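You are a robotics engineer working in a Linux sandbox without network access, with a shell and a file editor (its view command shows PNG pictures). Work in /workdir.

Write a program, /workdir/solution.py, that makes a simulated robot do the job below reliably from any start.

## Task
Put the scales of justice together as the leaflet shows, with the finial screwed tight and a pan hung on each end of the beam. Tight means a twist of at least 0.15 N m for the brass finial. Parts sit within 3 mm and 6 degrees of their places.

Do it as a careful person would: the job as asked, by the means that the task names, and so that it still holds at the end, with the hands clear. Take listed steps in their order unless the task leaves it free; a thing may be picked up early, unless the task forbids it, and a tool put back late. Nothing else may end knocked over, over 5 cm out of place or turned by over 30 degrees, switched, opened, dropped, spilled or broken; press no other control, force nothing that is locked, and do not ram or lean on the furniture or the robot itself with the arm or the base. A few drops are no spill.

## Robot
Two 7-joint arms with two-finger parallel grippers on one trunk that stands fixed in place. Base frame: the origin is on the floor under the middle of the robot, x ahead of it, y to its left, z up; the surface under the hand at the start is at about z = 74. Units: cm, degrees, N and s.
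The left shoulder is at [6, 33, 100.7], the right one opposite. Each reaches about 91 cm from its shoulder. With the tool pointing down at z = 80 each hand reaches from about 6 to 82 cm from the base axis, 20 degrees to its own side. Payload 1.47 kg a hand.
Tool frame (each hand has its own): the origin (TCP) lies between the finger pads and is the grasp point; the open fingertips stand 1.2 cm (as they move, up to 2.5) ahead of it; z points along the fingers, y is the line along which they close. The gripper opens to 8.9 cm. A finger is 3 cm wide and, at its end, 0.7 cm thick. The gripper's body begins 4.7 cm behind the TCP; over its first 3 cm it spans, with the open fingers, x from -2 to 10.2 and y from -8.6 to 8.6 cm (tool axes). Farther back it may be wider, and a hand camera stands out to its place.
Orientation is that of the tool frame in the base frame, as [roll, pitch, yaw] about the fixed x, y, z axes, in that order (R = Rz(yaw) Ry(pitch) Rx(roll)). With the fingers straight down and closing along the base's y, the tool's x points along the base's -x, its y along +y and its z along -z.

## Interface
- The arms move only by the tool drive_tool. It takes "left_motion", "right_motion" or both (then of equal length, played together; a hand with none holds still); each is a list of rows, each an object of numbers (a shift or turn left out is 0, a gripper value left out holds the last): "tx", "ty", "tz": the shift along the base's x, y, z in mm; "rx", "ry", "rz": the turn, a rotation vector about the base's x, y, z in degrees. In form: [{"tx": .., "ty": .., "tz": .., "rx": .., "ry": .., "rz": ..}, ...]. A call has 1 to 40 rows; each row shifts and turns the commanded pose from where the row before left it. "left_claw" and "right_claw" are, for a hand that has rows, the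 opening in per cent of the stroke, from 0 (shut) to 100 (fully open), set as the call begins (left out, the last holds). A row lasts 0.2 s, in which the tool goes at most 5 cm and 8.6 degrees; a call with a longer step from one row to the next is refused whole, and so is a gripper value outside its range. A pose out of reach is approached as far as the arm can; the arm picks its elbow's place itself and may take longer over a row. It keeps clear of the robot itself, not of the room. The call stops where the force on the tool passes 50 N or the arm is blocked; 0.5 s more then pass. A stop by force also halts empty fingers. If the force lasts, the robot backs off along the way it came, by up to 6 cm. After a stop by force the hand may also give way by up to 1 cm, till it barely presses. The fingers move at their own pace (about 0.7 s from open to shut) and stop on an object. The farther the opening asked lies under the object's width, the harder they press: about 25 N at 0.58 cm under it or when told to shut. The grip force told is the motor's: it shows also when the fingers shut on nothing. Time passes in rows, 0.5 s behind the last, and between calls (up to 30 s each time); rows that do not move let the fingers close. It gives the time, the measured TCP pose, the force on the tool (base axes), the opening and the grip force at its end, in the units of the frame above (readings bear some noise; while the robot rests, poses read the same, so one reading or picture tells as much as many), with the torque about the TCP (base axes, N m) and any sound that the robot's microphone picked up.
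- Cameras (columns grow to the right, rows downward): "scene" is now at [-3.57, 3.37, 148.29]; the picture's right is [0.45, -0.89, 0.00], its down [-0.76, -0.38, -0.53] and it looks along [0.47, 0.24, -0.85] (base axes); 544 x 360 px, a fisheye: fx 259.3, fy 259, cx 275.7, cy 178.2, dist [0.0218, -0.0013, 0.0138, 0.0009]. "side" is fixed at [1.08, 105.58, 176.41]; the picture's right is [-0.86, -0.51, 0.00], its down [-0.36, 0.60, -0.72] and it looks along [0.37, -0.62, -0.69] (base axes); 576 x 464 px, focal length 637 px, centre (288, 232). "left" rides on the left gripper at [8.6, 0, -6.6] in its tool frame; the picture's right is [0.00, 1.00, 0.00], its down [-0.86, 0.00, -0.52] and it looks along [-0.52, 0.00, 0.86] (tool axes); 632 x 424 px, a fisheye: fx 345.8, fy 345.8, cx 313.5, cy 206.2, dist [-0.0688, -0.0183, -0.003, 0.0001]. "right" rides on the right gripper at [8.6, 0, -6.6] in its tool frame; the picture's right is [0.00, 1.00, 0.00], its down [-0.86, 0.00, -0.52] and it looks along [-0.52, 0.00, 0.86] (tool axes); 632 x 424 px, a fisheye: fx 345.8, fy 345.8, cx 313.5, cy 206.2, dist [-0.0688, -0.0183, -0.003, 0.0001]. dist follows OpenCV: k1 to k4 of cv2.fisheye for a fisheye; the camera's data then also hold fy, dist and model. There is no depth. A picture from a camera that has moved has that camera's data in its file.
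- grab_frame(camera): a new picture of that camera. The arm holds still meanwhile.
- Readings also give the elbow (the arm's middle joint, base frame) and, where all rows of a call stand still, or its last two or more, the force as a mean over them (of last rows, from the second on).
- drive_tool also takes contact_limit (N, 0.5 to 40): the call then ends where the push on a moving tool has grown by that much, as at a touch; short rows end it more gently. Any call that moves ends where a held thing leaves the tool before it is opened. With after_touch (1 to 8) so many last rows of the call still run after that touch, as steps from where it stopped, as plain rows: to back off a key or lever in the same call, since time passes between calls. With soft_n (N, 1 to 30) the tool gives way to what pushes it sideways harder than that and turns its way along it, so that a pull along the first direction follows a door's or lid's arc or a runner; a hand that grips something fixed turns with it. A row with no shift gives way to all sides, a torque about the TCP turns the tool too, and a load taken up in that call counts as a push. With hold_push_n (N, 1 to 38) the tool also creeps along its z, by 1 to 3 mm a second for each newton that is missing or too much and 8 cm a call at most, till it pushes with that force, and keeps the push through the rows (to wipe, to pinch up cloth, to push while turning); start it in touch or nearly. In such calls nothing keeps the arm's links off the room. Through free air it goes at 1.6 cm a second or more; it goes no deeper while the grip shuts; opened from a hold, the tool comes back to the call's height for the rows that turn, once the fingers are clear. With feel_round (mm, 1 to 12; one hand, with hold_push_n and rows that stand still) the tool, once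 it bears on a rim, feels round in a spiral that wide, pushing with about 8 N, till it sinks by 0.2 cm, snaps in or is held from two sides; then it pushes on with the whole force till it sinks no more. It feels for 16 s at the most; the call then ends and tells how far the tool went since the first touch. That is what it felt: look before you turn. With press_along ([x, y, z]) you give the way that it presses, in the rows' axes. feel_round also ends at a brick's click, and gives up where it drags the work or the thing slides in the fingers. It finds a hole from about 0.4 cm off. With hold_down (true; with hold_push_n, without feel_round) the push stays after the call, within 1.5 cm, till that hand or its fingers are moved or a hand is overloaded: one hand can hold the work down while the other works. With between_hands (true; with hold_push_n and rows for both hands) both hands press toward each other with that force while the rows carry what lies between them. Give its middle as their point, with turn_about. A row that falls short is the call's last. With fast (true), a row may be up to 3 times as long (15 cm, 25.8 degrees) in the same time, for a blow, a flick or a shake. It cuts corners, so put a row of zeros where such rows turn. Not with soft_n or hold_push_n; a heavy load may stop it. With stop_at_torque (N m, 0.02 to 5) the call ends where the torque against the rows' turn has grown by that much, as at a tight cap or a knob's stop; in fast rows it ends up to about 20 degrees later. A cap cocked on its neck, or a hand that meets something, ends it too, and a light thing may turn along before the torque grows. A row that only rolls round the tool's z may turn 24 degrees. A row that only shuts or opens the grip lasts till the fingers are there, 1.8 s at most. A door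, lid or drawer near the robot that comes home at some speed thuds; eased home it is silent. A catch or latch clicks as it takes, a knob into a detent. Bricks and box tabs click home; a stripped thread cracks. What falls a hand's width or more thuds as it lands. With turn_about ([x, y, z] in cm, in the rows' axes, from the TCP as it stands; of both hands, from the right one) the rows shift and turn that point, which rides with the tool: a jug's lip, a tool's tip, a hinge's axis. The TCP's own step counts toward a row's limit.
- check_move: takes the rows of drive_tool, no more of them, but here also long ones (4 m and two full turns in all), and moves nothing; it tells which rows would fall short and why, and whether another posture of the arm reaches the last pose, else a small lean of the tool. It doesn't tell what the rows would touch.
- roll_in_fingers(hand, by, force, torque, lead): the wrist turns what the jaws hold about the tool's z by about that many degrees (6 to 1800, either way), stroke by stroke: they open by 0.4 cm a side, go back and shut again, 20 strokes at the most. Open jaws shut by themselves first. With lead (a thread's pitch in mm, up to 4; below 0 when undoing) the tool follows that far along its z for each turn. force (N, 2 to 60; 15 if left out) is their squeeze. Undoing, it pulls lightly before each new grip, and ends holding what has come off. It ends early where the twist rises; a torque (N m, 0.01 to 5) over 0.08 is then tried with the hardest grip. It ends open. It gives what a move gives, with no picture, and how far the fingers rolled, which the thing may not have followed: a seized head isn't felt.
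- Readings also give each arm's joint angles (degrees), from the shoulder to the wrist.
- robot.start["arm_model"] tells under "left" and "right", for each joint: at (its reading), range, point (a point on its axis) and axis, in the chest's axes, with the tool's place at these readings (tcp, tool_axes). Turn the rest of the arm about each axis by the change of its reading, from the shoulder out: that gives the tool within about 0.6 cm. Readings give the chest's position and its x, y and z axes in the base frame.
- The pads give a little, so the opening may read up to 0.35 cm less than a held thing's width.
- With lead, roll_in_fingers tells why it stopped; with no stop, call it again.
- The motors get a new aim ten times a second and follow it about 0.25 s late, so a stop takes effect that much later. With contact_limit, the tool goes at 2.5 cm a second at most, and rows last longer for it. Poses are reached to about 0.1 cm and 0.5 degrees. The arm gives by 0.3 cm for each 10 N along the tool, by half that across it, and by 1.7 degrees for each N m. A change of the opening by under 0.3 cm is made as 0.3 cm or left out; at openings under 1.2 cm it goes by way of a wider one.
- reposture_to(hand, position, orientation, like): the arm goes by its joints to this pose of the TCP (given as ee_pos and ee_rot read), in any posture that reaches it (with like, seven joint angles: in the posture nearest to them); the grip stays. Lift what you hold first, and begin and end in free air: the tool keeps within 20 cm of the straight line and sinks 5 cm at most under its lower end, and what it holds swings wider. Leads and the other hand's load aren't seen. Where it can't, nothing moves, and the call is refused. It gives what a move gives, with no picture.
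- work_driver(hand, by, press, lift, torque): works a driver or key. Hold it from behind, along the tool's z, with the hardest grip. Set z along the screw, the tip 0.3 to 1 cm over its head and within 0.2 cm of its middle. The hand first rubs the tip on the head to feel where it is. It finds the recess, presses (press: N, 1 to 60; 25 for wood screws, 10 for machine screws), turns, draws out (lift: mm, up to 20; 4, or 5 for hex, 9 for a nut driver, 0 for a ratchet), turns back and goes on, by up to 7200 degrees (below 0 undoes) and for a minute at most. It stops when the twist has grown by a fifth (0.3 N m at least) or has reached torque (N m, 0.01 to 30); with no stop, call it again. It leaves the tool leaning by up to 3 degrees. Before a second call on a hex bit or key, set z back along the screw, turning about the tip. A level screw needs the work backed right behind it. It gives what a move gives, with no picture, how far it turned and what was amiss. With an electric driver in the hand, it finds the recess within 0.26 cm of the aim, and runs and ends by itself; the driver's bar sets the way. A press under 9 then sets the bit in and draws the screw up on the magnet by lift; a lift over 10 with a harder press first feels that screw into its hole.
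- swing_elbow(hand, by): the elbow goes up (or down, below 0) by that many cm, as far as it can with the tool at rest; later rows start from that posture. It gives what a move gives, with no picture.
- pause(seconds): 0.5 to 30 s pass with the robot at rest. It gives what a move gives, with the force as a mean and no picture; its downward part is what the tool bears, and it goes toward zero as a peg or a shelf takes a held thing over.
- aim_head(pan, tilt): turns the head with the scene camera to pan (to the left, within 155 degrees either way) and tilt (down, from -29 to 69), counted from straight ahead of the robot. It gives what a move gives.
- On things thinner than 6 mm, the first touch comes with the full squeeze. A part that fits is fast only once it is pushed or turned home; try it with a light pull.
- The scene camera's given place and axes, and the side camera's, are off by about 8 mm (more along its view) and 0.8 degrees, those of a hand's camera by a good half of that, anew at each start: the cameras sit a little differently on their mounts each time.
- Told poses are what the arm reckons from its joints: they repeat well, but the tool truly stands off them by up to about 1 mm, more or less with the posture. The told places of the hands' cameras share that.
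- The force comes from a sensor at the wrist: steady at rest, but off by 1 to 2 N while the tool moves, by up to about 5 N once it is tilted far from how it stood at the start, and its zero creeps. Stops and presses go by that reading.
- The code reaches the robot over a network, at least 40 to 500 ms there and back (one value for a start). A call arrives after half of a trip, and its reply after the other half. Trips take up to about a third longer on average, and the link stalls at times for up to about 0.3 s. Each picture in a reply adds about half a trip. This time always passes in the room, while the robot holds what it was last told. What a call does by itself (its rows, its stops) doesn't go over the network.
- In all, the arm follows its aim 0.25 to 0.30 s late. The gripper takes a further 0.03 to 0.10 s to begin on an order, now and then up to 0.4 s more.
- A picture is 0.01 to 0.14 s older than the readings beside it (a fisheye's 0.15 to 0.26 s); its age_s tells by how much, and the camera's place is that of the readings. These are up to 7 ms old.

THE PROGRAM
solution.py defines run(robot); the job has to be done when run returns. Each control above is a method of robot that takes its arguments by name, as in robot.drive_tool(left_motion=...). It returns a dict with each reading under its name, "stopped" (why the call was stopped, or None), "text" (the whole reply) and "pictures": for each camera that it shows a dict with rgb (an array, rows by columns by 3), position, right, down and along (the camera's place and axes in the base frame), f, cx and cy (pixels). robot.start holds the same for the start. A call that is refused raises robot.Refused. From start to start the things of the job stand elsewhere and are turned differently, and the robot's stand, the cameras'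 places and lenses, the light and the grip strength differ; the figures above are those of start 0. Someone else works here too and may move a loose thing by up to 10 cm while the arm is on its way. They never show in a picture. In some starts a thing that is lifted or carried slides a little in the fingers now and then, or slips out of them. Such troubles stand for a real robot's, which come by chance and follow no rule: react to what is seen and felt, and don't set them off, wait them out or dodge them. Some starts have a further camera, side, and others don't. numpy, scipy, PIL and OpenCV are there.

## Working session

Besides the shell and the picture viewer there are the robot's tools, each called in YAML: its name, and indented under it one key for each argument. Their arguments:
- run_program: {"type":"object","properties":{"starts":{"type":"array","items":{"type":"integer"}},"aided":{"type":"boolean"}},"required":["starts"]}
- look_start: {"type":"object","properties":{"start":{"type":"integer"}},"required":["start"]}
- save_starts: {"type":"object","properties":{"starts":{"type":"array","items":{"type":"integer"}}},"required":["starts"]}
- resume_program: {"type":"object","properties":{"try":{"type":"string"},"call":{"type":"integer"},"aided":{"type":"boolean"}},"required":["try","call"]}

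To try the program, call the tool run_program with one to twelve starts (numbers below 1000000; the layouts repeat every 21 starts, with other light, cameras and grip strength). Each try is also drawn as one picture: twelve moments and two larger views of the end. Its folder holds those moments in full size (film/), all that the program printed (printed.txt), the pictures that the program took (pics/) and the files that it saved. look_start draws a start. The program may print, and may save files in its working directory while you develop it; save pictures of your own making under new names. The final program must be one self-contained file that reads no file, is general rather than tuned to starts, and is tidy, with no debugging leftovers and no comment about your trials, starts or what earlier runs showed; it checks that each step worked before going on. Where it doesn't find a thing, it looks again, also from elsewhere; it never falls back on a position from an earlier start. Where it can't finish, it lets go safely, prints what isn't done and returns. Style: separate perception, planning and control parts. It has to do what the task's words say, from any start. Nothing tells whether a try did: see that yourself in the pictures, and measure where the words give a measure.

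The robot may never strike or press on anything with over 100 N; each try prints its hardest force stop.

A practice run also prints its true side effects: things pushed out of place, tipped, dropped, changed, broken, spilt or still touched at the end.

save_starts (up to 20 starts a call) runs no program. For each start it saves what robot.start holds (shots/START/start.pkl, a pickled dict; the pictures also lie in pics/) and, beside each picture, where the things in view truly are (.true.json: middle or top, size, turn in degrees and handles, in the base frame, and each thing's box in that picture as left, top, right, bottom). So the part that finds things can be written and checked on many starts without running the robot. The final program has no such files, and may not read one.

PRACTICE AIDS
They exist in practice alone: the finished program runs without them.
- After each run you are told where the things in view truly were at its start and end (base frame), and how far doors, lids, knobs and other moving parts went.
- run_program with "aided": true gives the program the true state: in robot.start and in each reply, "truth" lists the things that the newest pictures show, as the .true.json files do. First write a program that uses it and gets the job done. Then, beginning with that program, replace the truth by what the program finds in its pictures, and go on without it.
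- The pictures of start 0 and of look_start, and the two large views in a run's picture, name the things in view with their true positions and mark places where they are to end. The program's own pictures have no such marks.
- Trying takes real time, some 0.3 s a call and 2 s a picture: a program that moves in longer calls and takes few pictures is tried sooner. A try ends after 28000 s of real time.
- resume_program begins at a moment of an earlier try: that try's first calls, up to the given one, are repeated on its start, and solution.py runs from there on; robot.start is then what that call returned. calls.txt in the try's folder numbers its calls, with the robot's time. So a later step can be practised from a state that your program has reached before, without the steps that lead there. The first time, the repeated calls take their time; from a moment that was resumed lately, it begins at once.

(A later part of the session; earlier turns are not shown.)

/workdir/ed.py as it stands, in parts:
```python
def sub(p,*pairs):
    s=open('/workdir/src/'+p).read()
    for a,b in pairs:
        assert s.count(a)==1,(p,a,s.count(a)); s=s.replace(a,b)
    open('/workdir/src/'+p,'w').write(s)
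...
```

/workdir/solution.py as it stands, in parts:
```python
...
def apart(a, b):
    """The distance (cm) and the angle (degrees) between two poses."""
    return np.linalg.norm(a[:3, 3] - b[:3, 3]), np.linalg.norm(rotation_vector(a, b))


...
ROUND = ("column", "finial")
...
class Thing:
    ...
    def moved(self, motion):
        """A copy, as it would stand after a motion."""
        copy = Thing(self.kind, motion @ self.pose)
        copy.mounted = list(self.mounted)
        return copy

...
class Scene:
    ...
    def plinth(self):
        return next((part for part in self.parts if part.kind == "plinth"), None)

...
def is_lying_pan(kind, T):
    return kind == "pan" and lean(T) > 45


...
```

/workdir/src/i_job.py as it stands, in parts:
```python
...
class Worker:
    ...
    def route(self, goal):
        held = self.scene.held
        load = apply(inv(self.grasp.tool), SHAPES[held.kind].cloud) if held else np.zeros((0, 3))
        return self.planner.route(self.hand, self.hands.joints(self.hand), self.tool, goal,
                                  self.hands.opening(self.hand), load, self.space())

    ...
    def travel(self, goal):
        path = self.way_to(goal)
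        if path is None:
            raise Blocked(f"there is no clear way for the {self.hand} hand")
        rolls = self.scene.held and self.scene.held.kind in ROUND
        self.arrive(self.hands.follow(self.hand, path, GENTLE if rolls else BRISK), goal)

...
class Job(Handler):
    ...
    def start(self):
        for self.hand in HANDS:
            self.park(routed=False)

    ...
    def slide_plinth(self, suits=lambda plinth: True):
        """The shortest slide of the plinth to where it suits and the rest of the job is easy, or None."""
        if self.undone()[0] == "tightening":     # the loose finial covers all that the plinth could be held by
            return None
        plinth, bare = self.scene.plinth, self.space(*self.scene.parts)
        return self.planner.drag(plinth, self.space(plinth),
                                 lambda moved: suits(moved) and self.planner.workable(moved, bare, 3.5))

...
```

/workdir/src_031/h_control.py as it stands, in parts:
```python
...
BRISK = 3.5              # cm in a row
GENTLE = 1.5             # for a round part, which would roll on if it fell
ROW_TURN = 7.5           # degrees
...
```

```bash
cd /workdir && python - <<'E'
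from ed import *
sub('i_job.py',
('''        rolls = self.scene.held and self.scene.held.kind in ROUND
''','''        held = self.scene.held
        rolls = held and (held.kind in ROUND or is_lying_pan(held.kind, held.pose))
'''))
sub('h_control.py',('# for a round part, which would roll on if it fell','# for a part that would roll on if it fell'))
E
cat > force.py <<'E'

_prepare=Job.prepare; _done=set()
def _forced(self):
    n=len(self.scene.mounted)
    if n in (1,2) and n not in _done:
        _done.add(n); p0=self.scene.plinth.pose
        move=self.slide_plinth(lambda moved: apart(moved.pose,p0)[0]>(4 if n==1 else 7) and (n==1 or apart(moved.pose,p0)[1]>10))
        print('FORCED',n,move and move.grasp.width)
        if move: return self.scene.plinth,move
    return _prepare(self)
Job.prepare=_forced
E
cat build.sh; ./build.sh log.py force.py; tail -12 solution.py | head -3; cat mk?.txt | grep -v "put together" | cut -c1-200; cat mk?.txt | wc -l
```

```text
#!/bin/bash
# usage: build.sh [extra dev files...]
cd /workdir; cat src/*.py "$@" > solution.py; python3 -m py_compile solution.py
        print('VERDICT','OK' if worst[0]<.3 and worst[1]<6 else 'FAIL',worst)

_prepare=Job.prepare; _done=set()
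19
```

run_program:
  starts: [91,29,34]
  aided: true

```text
start 91: the program ran to its end; ended at 747 s after 283 calls; force stops 0; side effects: none; picture: runs/034_start91/film.png
truly, at the start (base frame, cm): marble plinth middle [70.0, 1.7, 82.2], turned 91.0 degrees; reeded column middle [76.5, 22.6, 79.5], turned -10.0 degrees; balance beam middle [44.3, 5.9, 75.2], turned -154.0 degrees; hanging pan middle [54.1, 31.8, 78.3], turned -88.0 degrees; hanging pan middle [47.4, -10.6, 78.3], turned -79.0 degrees; brass finial middle [68.2, 37.8, 75.2], turned 127.0 degrees
truly, at the end (base frame, cm): marble plinth middle [58.4, -6.9, 82.2], turned 120.0 degrees; reeded column middle [58.4, -6.9, 82.5], turned 8.0 degrees; balance beam middle [58.4, -6.9, 89.2], turned -59.0 degrees; hanging pan middle [62.7, -14.2, 85.8], turned 120.0 degrees; hanging pan middle [54.0, 0.3, 85.8], turned 117.0 degrees; brass finial middle [58.4, -6.9, 90.9], turned 141.0 degrees
FORCED 1 0.45 | fingers closed to 1.1 cm where beam should be | FORCED 2 0.45 | pan DROP | pan has shifted in fingers | The scales are put together.
VERDICT OK [0.22 3.  ]

start 29: the program ran to its end; ended at 549 s after 202 calls; force stops 0; side effects: none; picture: runs/034_start29/film.png
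truly, at the start (base frame, cm): marble plinth middle [59.8, 11.3, 82.2], turned -63.0 degrees; reeded column middle [80.1, 11.6, 79.5], turned -24.0 degrees; balance beam middle [69.2, -11.7, 75.2], turned -145.0 degrees; hanging pan middle [78.1, 28.7, 78.3], turned 44.0 degrees; hanging pan middle [62.3, -29.7, 78.3], turned -35.0 degrees; brass finial middle [61.3, 42.0, 75.2], turned 83.0 degrees
truly, at the end (base frame, cm): marble plinth middle [55.2, 7.1, 82.2], turned -60.0 degrees; reeded column middle [55.1, 7.1, 82.5], turned -82.0 degrees; balance beam middle [55.1, 7.0, 89.2], turned 120.0 degrees; hanging pan middle [50.9, 14.3, 85.8], turned 120.0 degrees; hanging pan middle [59.4, -0.3, 85.8], turned -60.0 degrees; brass finial middle [55.2, 7.1, 90.9], turned 118.0 degrees
FORCED 1 0.45 | FORCED 2 0.45 | The scales are put together.
VERDICT OK [0.17 0.  ]

start 34: the program ran to its end; ended at 641 s after 223 calls; force stops 0; side effects: none; picture: runs/034_start34/film.png
truly, at the start (base frame, cm): marble plinth middle [63.7, 10.7, 82.2], turned -162.0 degrees; reeded column middle [50.7, 13.2, 79.5], turned 100.0 degrees; balance beam middle [81.6, -3.4, 75.2], turned 96.0 degrees; hanging pan middle [75.4, 28.4, 78.3], turned 56.0 degrees; hanging pan middle [57.1, -5.9, 78.3], turned -129.0 degrees; brass finial middle [61.6, 29.1, 75.2], turned -58.0 degrees
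truly, at the end (base frame, cm): marble plinth middle [54.7, 13.5, 82.2], turned -136.0 degrees; reeded column middle [54.7, 13.5, 82.5], turned 155.0 degrees; balance beam middle [54.7, 13.5, 89.2], turned 43.0 degrees; hanging pan middle [48.4, 7.6, 85.8], turned 43.0 degrees; hanging pan middle [60.9, 19.4, 85.8], turned -137.0 degrees; brass finial middle [54.7, 13.5, 90.9], turned 162.0 degrees
FORCED 1 0.45 | FORCED 2 0.45 | The scales are put together.
VERDICT OK [0.19 1.  ]
```

```bash
cd /workdir && grep -n -B12 -A6 "fingers closed" runs/034_start91/out.txt | grep -v route | cut -c1-200 | tail -22; ./build.sh && wc -l solution.py && tail -4 solution.py && awk 'length>125' solution.py | wc -l; python -m pyflakes solution.py 2>&1 | head
```

```text
101-   #73 t=157 drive {'right_motion': 1, 'right_claw': 37.6} -> p[44.0, -52.0, 107.97] r[180.0, -0.2, 0.1] F[-0.2, -0.1, 0.2] T0.01 w3.36 J[-26, -11, -1, 110, 0, 81, -26] 
103-   #74 t=163 drive {'right_motion': 24} -> p[44.28, 5.92, 84.61] r[-180.0, 0.1, 26.4] F[-0.1, -0.3, 0.0] T0.02 w3.36 J[18, 26, 30, 108, -16, 51, 30] 
104-  view 15 call 76
105-  _fitted (0.0s) beam False [44.38  5.89 73.98] yaw 26.4 lean 0.0 fit 0.79 rise 0.00
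106-   #77 t=165 drive {'right_motion': 1} -> p[44.4, 5.84, 83.7] r[-180.0, 0.1, 26.3] F[0.0, -0.1, 0.4] T0.0 w3.36 J[18, 26, 30, 108, -17, 50, 30] 
107-   #78 t=169 drive {'right_motion': 17, 'contact_limit': 6.0} -> p[44.43, 5.86, 76.66] r[-180.0, 0.1, 26.4] F[0.2, -0.2, 0.0] T0.0 w3.36 J[21, 34, 26, 110, -22, 41, 34] 
108-   #79 t=170 drive {'right_motion': 1, 'right_claw': 0.0} -> p[44.43, 5.86, 76.67] r[-180.0, 0.0, 26.4] F[0.1, -0.1, 0.0] T0.01 w1.12 J[21, 34, 26, 110, -22, 41, 34] 
109-   #80 t=171 drive {'right_motion': 1, 'right_claw': 37.6} -> p[44.43, 5.86, 76.67] r[-180.0, 0.0, 26.4] F[0.1, -0.1, 0.1] T0.0 w3.36 J[21, 34, 26, 110, -22, 41, 34] 
110-   #81 t=174 drive {'right_motion': 10} -> p[44.47, 5.89, 84.63] r[-180.0, 0.0, 26.4] F[0.1, -0.1, 0.1] T0.01 w3.36 J[19, 26, 30, 108, -16, 51, 30] 
111-  view 16 call 83
112-  _fitted (0.0s) beam False [48.83  8.05 73.98] yaw 26.7 lean 0.0 fit 0.78 rise -0.00
113:the fingers closed to 1.1 cm where the beam should be
114-  choose (0.2s) beam cost 5.0 right w1.95 tool [48.83  8.05 76.68] tilt 0 -> seat [64.  -1.4 88. ] yaw 91.9 lean 0.0
116-   #84 t=178 drive {'right_motion': 4} -> p[48.85, 7.99, 84.65] r[180.0, 0.2, 26.8] F[0.3, -0.1, 0.1] T0.0 w3.36 J[21, 34, 27, 95, -18, 56, 28] 
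117-  view 17 call 86
118-  _fitted (0.0s) beam False [48.95  8.1  73.98] yaw 26.6 lean 0.0 fit 0.78 rise 0.00
119-   #87 t=180 drive {'right_motion': 1} -> p[48.98, 8.13, 83.71] r[180.0, 0.1, 26.8] F[0.0, -0.1, 0.0] T0.0 w3.36 J[22, 35, 27, 95, -18, 55, 28] 
2450 solution.py


def run(robot):
    Job(robot).work()
1
python3.13: No module named pyflakes
```

run_program:
  starts: [99,100,101,102,103,104,105,106,107,108,109,110]

```text
start 99: the program ran to its end; ended at 670 s after 245 calls; force stops 0; side effects: none; picture: runs/035_start99/film.png
truly, at the start (base frame, cm): marble plinth middle [69.3, 12.2, 82.2], turned 162.0 degrees; reeded column middle [71.0, 24.1, 79.5], turned -61.0 degrees; balance beam middle [77.9, -5.5, 75.2], turned 85.0 degrees; hanging pan middle [54.0, 25.7, 78.3], turned 164.0 degrees; hanging pan middle [57.1, -7.7, 78.3], turned 79.0 degrees; brass finial middle [58.1, 6.1, 75.2], turned -75.0 degrees
truly, at the end (base frame, cm): marble plinth middle [69.3, 12.2, 82.2], turned 137.0 degrees; reeded column middle [69.3, 12.1, 82.5], turned -105.0 degrees; balance beam middle [69.3, 12.2, 89.2], turned 137.0 degrees; hanging pan middle [75.5, 6.4, 85.8], turned 137.0 degrees; hanging pan middle [63.0, 17.8, 85.8], turned 137.0 degrees; brass finial middle [69.3, 12.2, 90.9], turned 157.0 degrees
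the column sits 0.7 mm and 0.2 degrees from its place
the fingers closed to 0.0 cm where the beam should be
the beam sits 0.7 mm and 0.3 degrees from its place
the finial sits 0.2 mm and 0.0 degrees from its place
the finial is home and bears a twist of over 0.15 N m
the pan sits 0.6 mm and 0.7 degrees from its place
the pan is not seen in its place
the pan sits 0.6 mm and 0.1 degrees from its place
the pan sits 0.8 mm and 0.3 degrees from its place
the pan sits 0.6 mm and 0.8 degrees from its place
The scales are put together.

start 100: the program ran to its end; ended at 959 s after 335 calls; force stops 0; side effects: none; picture: runs/035_start100/film.png
truly, at the start (base frame, cm): marble plinth middle [53.8, -8.2, 82.2], turned 80.0 degrees; reeded column middle [66.1, 29.8, 79.5], turned 146.0 degrees; balance beam middle [70.7, -7.2, 75.2], turned 120.0 degrees; hanging pan middle [47.3, 20.3, 78.3], turned -180.0 degrees; hanging pan middle [52.8, -24.6, 78.3], turned 53.0 degrees; brass finial middle [67.0, 11.9, 75.2], turned 149.0 degrees
truly, at the end (base frame, cm): marble plinth middle [50.9, -8.3, 82.2], turned 82.0 degrees; reeded column middle [50.9, -8.2, 82.5], turned -135.0 degrees; balance beam middle [50.9, -8.3, 89.2], turned -98.0 degrees; hanging pan middle [52.0, 0.0, 85.8], turned -98.0 degrees; hanging pan middle [49.8, -16.7, 85.8], turned 81.0 degrees; brass finial middle [50.9, -8.3, 90.9], turned 1.0 degrees
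the column sits 2.1 mm and 0.2 degrees from its place
the fingers closed to 0.0 cm where the beam should be
the beam sits 0.6 mm and 0.1 degrees from its place
the finial has left the fingers
the finial has left the fingers
the finial sits 0.6 mm and 0.2 degrees from its place
the finial is home and bears a twist of over 0.15 N m
the pan sits 2.3 mm and 0.5 degrees from its place
the pan has left the fingers
the pan sits 2.3 mm and 0.4 degrees from its place
the pan sits 1.4 mm and 0.9 degrees from its place
the pan sits 0.6 mm and 0.2 degrees from its place
The scales are put together.

start 101: the program ran to its end; ended at 673 s after 248 calls; force stops 0; side effects: none; picture: runs/035_start101/film.png
truly, at the start (base frame, cm): marble plinth middle [65.3, 30.8, 82.2], turned 110.0 degrees; reeded column middle [53.5, 38.1, 79.5], turned 92.0 degrees; balance beam middle [53.3, -13.8, 75.2], turned 14.0 degrees; hanging pan middle [64.7, 46.3, 78.3], turned 94.0 degrees; hanging pan middle [68.8, 8.5, 78.3], turned -1.0 degrees; brass finial middle [55.5, 46.1, 75.2], turned -151.0 degrees
truly, at the end (base frame, cm): marble plinth middle [65.3, 30.8, 82.2], turned 110.0 degrees; reeded column middle [65.3, 30.8, 82.5], turned 21.0 degrees; balance beam middle [65.4, 30.8, 89.2], turned -70.0 degrees; hanging pan middle [68.1, 22.7, 85.8], turned 109.0 degrees; hanging pan middle [62.5, 38.8, 85.8], turned 110.0 degrees; brass finial middle [65.3, 30.8, 90.9], turned 102.0 degrees
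the column sits 0.5 mm and 0.3 degrees from its place
the beam sits 1.1 mm and 0.2 degrees from its place
the fingers closed to 0.0 cm where the finial should be
the left hand stayed 1.2 cm and 0 degrees short (stopped in row 4 (left hand): the force on the tool changed by as much as was asked; the commanded pose now lies on the row's line, as far along as the tool got)
the left hand stayed 0.9 cm and 1 degrees short (stopped in row 5 (left hand): the force on the tool changed by as much as was asked; the commanded pose now lies on the row's line, as far along as the tool got)
the left hand stayed 0.8 cm and 0 degrees short (stopped in row 6 (left hand): the force on the tool changed by as much as was asked; the commanded pose now lies on the row's line, as far along as the tool got)
the finial sits 0.4 mm and 0.1 degrees from its place
the finial is home and bears a twist of over 0.15 N m
the pan sits 1.0 mm and 0.3 degrees from its place
the pan sits 2.3 mm and 0.4 degrees from its place
the pan sits 0.8 mm and 1.0 degrees from its place
the pan sits 0.5 mm and 0.3 degrees from its place
The scales are put together.

start 102: the program ran to its end; ended at 802 s after 289 calls; force stops 0; side effects: none; picture: runs/035_start102/film.png
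truly, at the start (base frame, cm): marble plinth middle [68.5, 5.4, 82.2], turned -9.0 degrees; reeded column middle [67.9, 33.0, 79.5], turned 103.0 degrees; balance beam middle [75.1, -11.6, 75.2], turned 108.0 degrees; hanging pan middle [73.2, 22.6, 78.3], turned -8.0 degrees; hanging pan middle [61.0, -25.1, 78.3], turned 92.0 degrees; brass finial middle [53.2, 13.0, 75.2], turned 128.0 degrees
truly, at the end (base frame, cm): marble plinth middle [66.2, 14.1, 82.2], turned -9.0 degrees; reeded column middle [66.1, 14.0, 82.5], turned 103.0 degrees; balance beam middle [66.1, 14.1, 89.2], turned 171.0 degrees; hanging pan middle [57.7, 15.3, 85.8], turned 171.0 degrees; hanging pan middle [74.6, 12.7, 85.8], turned -12.0 degrees; brass finial middle [66.2, 14.1, 90.9], turned 158.0 degrees
the plinth is not where it was
the column sits 0.9 mm and 0.2 degrees from its place
the left hand stayed 4.2 cm and 0 degrees short (stopped in row 9 (left hand): the arm was blocked; the commanded pose is now the measured one)
the beam sits 1.7 mm and 0.3 degrees from its place
the finial sits 0.4 mm and 0.1 degrees from its place
the finial is home and bears a twist of over 0.15 N m
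the pan has left the fingers
the pan sits 1.8 mm and 0.6 degrees from its place
the pan sits 1.2 mm and 2.9 degrees from its place
the pan sits 2.1 mm and 0.7 degrees from its place
the pan sits 0.8 mm and 3.3 degrees from its place
The scales are put together.

start 103: the program ran to its end; ended at 617 s after 214 calls; force stops 0; side effects: none; picture: runs/035_start103/film.png
truly, at the start (base frame, cm): marble plinth middle [35.9, 19.9, 82.2], turned -39.0 degrees; reeded column middle [56.1, 10.9, 79.5], turned -52.0 degrees; balance beam middle [47.4, -1.0, 75.2], turned 146.0 degrees; hanging pan middle [67.7, 23.6, 78.3], turned -83.0 degrees; hanging pan middle [69.6, -26.0, 78.3], turned -167.0 degrees; brass finial middle [48.2, 11.9, 75.2], turned -165.0 degrees
truly, at the end (base frame, cm): marble plinth middle [35.9, 19.7, 82.2], turned -40.0 degrees; reeded column middle [35.8, 19.6, 82.5], turned -106.0 degrees; balance beam middle [35.9, 19.7, 89.2], turned 140.0 degrees; hanging pan middle [42.3, 14.1, 85.8], turned -40.0 degrees; hanging pan middle [29.4, 25.1, 85.8], turned -39.0 degrees; brass finial middle [35.9, 19.7, 90.9], turned -126.0 degrees
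the column sits 0.3 mm and 0.2 degrees from its place
the beam sits 0.7 mm and 0.1 degrees from its place
the finial sits 0.3 mm and 0.1 degrees from its place
the finial is home and bears a twist of over 0.15 N m
the pan sits 0.6 mm and 0.4 degrees from its place
the pan sits 0.9 mm and 0.2 degrees from its place
the pan sits 0.6 mm and 0.3 degrees from its place
the pan sits 0.8 mm and 0.3 degrees from its place
The scales are put together.

start 104: the program ran to its end; ended at 654 s after 235 calls; force stops 0; side effects: none; picture: runs/035_start104/film.png
truly, at the start (base frame, cm): marble plinth middle [64.3, 14.3, 82.2], turned 17.0 degrees; reeded column middle [56.4, 43.5, 79.5], turned 65.0 degrees; balance beam middle [45.4, 7.7, 75.2], turned -178.0 degrees; hanging pan middle [65.3, 33.3, 78.3], turned -74.0 degrees; hanging pan middle [70.1, -15.0, 78.3], turned -60.0 degrees; brass finial middle [63.9, 43.3, 75.2], turned -55.0 degrees
truly, at the end (base frame, cm): marble plinth middle [64.3, 14.3, 82.2], turned 16.0 degrees; reeded column middle [64.3, 14.4, 82.5], turned 84.0 degrees; balance beam middle [64.2, 14.3, 89.2], turned -164.0 degrees; hanging pan middle [56.2, 11.9, 85.8], turned -163.0 degrees; hanging pan middle [72.4, 16.7, 85.8], turned -163.0 degrees; brass finial middle [64.3, 14.3, 90.9], turned 173.0 degrees
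the column sits 1.2 mm and 0.2 degrees from its place
the beam sits 0.1 mm and 0.4 degrees from its place
the finial sits 0.3 mm and 0.1 degrees from its place
the finial is home and bears a twist of over 0.15 N m
the fingers closed to 0.0 cm where the pan should be
the pan sits 0.8 mm and 0.3 degrees from its place
the pan sits 0.7 mm and 0.3 degrees from its place
the pan sits 1.9 mm and 0.2 degrees from its place
the pan sits 1.1 mm and 1.0 degrees from its place
The scales are put together.

start 105: the program ran to its end; ended at 502 s after 185 calls; force stops 0; side effects: none; picture: runs/035_start105/film.png
truly, at the start (base frame, cm): marble plinth middle [66.9, 18.4, 82.2], turned -72.0 degrees; reeded column middle [76.3, 30.8, 79.5], turned -131.0 degrees; balance beam middle [46.7, 16.6, 75.2], turned 3.0 degrees; hanging pan middle [59.5, 62.9, 78.3], turned -24.0 degrees; hanging pan middle [54.7, -2.0, 78.3], turned 138.0 degrees; brass finial middle [66.5, 37.7, 75.2], turned 56.0 degrees
truly, at the end (base frame, cm): marble plinth middle [66.9, 18.5, 82.2], turned -72.0 degrees; reeded column middle [67.0, 18.4, 82.5], turned 158.0 degrees; balance beam middle [66.9, 18.5, 89.2], turned -72.0 degrees; hanging pan middle [69.5, 10.4, 85.8], turned -72.0 degrees; hanging pan middle [64.2, 26.4, 85.8], turned 108.0 degrees; brass finial middle [66.9, 18.5, 90.9], turned 174.0 degrees
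the column sits 0.5 mm and 0.1 degrees from its place
the beam sits 1.0 mm and 0.2 degrees from its place
the finial sits 0.3 mm and 0.1 degrees from its place
the finial is home and bears a twist of over 0.15 N m
the pan sits 0.8 mm and 0.2 degrees from its place
the pan sits 2.3 mm and 0.6 degrees from its place
the pan sits 0.8 mm and 0.3 degrees from its place
the pan sits 0.7 mm and 0.6 degrees from its place
The scales are put together.

start 106: the program ran to its end; ended at 546 s after 184 calls; force stops 0; side effects: none; picture: runs/035_start106/film.png
truly, at the start (base frame, cm): marble plinth middle [59.0, 25.1, 82.2], turned 112.0 degrees; reeded column middle [57.7, 39.0, 79.5], turned 55.0 degrees; balance beam middle [57.7, -1.6, 75.2], turned 73.0 degrees; hanging pan middle [42.3, 24.2, 78.3], turned -116.0 degrees; hanging pan middle [73.9, 27.4, 78.3], turned -65.0 degrees; brass finial middle [69.0, 59.1, 75.2], turned 104.0 degrees
truly, at the end (base frame, cm): marble plinth middle [58.6, 25.2, 82.2], turned 115.0 degrees; reeded column middle [58.7, 25.2, 82.5], turned -10.0 degrees; balance beam middle [58.6, 25.1, 89.2], turned -65.0 degrees; hanging pan middle [62.3, 17.5, 85.8], turned -64.0 degrees; hanging pan middle [55.1, 32.8, 85.8], turned -65.0 degrees; brass finial middle [58.6, 25.2, 90.9], turned -122.0 degrees
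the column sits 0.3 mm and 0.2 degrees from its place
the beam sits 0.4 mm and 0.1 degrees from its place
the finial sits 0.1 mm and 0.2 degrees from its place
the finial is home and bears a twist of over 0.15 N m
the pan sits 2.4 mm and 1.0 degrees from its place
the pan sits 2.0 mm and 0.8 degrees from its place
the pan sits 1.1 mm and 1.8 degrees from its place
the pan sits 1.5 mm and 0.9 degrees from its place
The scales are put together.

start 107: the program ran to its end; ended at 861 s after 321 calls; force stops 0; side effects: none; picture: runs/035_start107/film.png
truly, at the start (base frame, cm): marble plinth middle [47.4, -6.8, 82.2], turned 146.0 degrees; reeded column middle [79.7, 44.4, 79.5], turned 61.0 degrees; balance beam middle [69.8, -5.7, 75.2], turned 145.0 degrees; hanging pan middle [76.9, 32.2, 78.3], turned -74.0 degrees; hanging pan middle [76.3, 19.1, 78.3], turned -119.0 degrees; brass finial middle [48.8, 16.7, 75.2], turned -136.0 degrees
truly, at the end (base frame, cm): marble plinth middle [47.4, -6.8, 82.2], turned 145.0 degrees; reeded column middle [47.4, -6.8, 82.5], turned 12.0 degrees; balance beam middle [47.4, -6.8, 89.2], turned 145.0 degrees; hanging pan middle [54.3, -11.6, 85.8], turned 145.0 degrees; hanging pan middle [40.4, -2.0, 85.8], turned -35.0 degrees; brass finial middle [47.4, -6.8, 90.9], turned 106.0 degrees
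the column sits 0.5 mm and 0.2 degrees from its place
the beam sits 0.8 mm and 0.1 degrees from its place
the finial sits 0.5 mm and 0.1 degrees from its place
the finial is home and bears a twist of over 0.15 N m
the fingers closed to 0.0 cm where the pan should be
the pan has left the fingers
the pan sits 1.2 mm and 0.5 degrees from its place
the pan has left the fingers
the pan sits 1.4 mm and 1.6 degrees from its place
the pan sits 1.7 mm and 0.6 degrees from its place
the pan sits 1.1 mm and 3.2 degrees from its place
The scales are put together.

start 108: the program ran to its end; ended at 547 s after 184 calls; force stops 0; side effects: none; picture: runs/035_start108/film.png
truly, at the start (base frame, cm): marble plinth middle [50.8, 32.4, 82.2], turned -134.0 degrees; reeded column middle [72.1, 12.8, 79.5], turned -125.0 degrees; balance beam middle [66.4, 0.4, 75.2], turned -41.0 degrees; hanging pan middle [53.4, 11.2, 78.3], turned 86.0 degrees; hanging pan middle [44.3, -15.0, 78.3], turned -26.0 degrees; brass finial middle [77.0, 28.8, 75.2], turned -13.0 degrees
truly, at the end (base frame, cm): marble plinth middle [50.8, 32.0, 82.2], turned -137.0 degrees; reeded column middle [50.8, 32.0, 82.5], turned -81.0 degrees; balance beam middle [50.8, 32.0, 89.2], turned 43.0 degrees; hanging pan middle [44.7, 26.2, 85.8], turned 45.0 degrees; hanging pan middle [57.1, 37.8, 85.8], turned -137.0 degrees; brass finial middle [50.8, 32.0, 90.9], turned -175.0 degrees
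the column sits 0.4 mm and 0.1 degrees from its place
the beam sits 0.3 mm and 0.6 degrees from its place
the finial sits 0.5 mm and 0.1 degrees from its place
the finial is home and bears a twist of over 0.15 N m
the pan sits 1.4 mm and 2.7 degrees from its place
the pan sits 0.9 mm and 1.0 degrees from its place
the pan sits 1.5 mm and 2.3 degrees from its place
the pan sits 0.9 mm and 0.3 degrees from its place
The scales are put together.

start 109: the program ran to its end; ended at 5718 s after 2138 calls; force stops 0; side effects: none; picture: runs/035_start109/film.png
truly, at the start (base frame, cm): marble plinth middle [66.0, 13.1, 82.2], turned -96.0 degrees; reeded column middle [71.7, 30.9, 79.5], turned -142.0 degrees; balance beam middle [61.3, -6.2, 75.2], turned 104.0 degrees; hanging pan middle [72.3, 40.7, 78.3], turned 85.0 degrees; hanging pan middle [48.2, 18.5, 78.3], turned -33.0 degrees; brass finial middle [61.7, 53.0, 75.2], turned -1.0 degrees
truly, at the end (base frame, cm): marble plinth middle [61.6, 17.5, 82.2], turned -95.0 degrees; reeded column middle [61.6, 17.5, 82.5], turned -118.0 degrees; balance beam middle [61.7, 17.5, 89.2], turned 85.0 degrees; hanging pan middle [62.4, 26.0, 85.8], turned 84.0 degrees; hanging pan middle [60.8, 9.1, 85.8], turned 84.0 degrees; brass finial middle [61.6, 17.5, 90.9], turned -43.0 degrees
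the column has left the fingers
the column has left the fingers
the column has left the fingers
the column has left the fingers
the column sits 1.5 mm and 0.2 degrees from its place
the beam has left the fingers
the fingers closed to 0.0 cm where the beam should be
the beam is not where it was
the beam is not where it was
the beam is not where it was
the beam is not where it was
the beam is not where it was
the beam is not where it was
the beam is not where it was
the fingers closed to 0.0 cm where the beam should be
the beam is not where it was
the beam is not where it was
the beam is not where it was
the beam is not where it was
the beam is not where it was
the beam is not where it was
the beam is not where it was
the beam is not where it was
the beam is not where it was
the beam is not where it was
the beam is not where it was
the beam sits 0.3 mm and 0.1 degrees from its place
the finial has left the fingers
the finial has left the fingers
the finial sits 1.2 mm and 0.2 degrees from its place
the finial is home and bears a twist of over 0.15 N m
the pan has left the fingers
the pan has left the fingers
the pan has left the fingers
the pan has left the fingers
the pan sits 2.1 mm and 0.6 degrees from its place
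the pan has moved
the pan sits 1.1 mm and 1.1 degrees from its place
the pan sits 1.3 mm and 2.6 degrees from its place
the pan sits 1.2 mm and 0.7 degrees from its place
The scales are put together.

start 110: the program ran to its end; ended at 1345 s after 513 calls; force stops 0; side effects: none; picture: runs/035_start110/film.png
truly, at the start (base frame, cm): marble plinth middle [76.4, 19.8, 82.2], turned 98.0 degrees; reeded column middle [70.9, 7.6, 79.5], turned 5.0 degrees; balance beam middle [66.6, -5.0, 75.2], turned 168.0 degrees; hanging pan middle [59.0, 33.8, 78.3], turned -142.0 degrees; hanging pan middle [66.1, -25.1, 78.3], turned -56.0 degrees; brass finial middle [53.4, 25.1, 75.2], turned 134.0 degrees
truly, at the end (base frame, cm): marble plinth middle [73.3, 19.7, 82.2], turned 98.0 degrees; reeded column middle [73.3, 19.7, 82.5], turned 16.0 degrees; balance beam middle [73.3, 19.7, 89.2], turned 97.0 degrees; hanging pan middle [74.2, 11.2, 85.8], turned 97.0 degrees; hanging pan middle [72.3, 28.1, 85.8], turned -83.0 degrees; brass finial middle [73.3, 19.7, 90.9], turned 148.0 degrees
the column has left the fingers
the column sits 0.8 mm and 0.1 degrees from its place
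the beam has left the fingers
the beam has left the fingers
the beam is not where it was
the beam sits 0.7 mm and 0.3 degrees from its place
the finial sits 0.2 mm and 0.2 degrees from its place
the finial is home and bears a twist of over 0.15 N m
the pan has left the fingers
the pan has left the fingers
the pan sits 1.3 mm and 0.6 degrees from its place
the pan has left the fingers
the pan has left the fingers
the pan sits 3.0 mm and 0.5 degrees from its place
the pan sits 1.2 mm and 1.2 degrees from its place
the pan sits 1.5 mm and 0.2 degrees from its place
The scales are put together.
```

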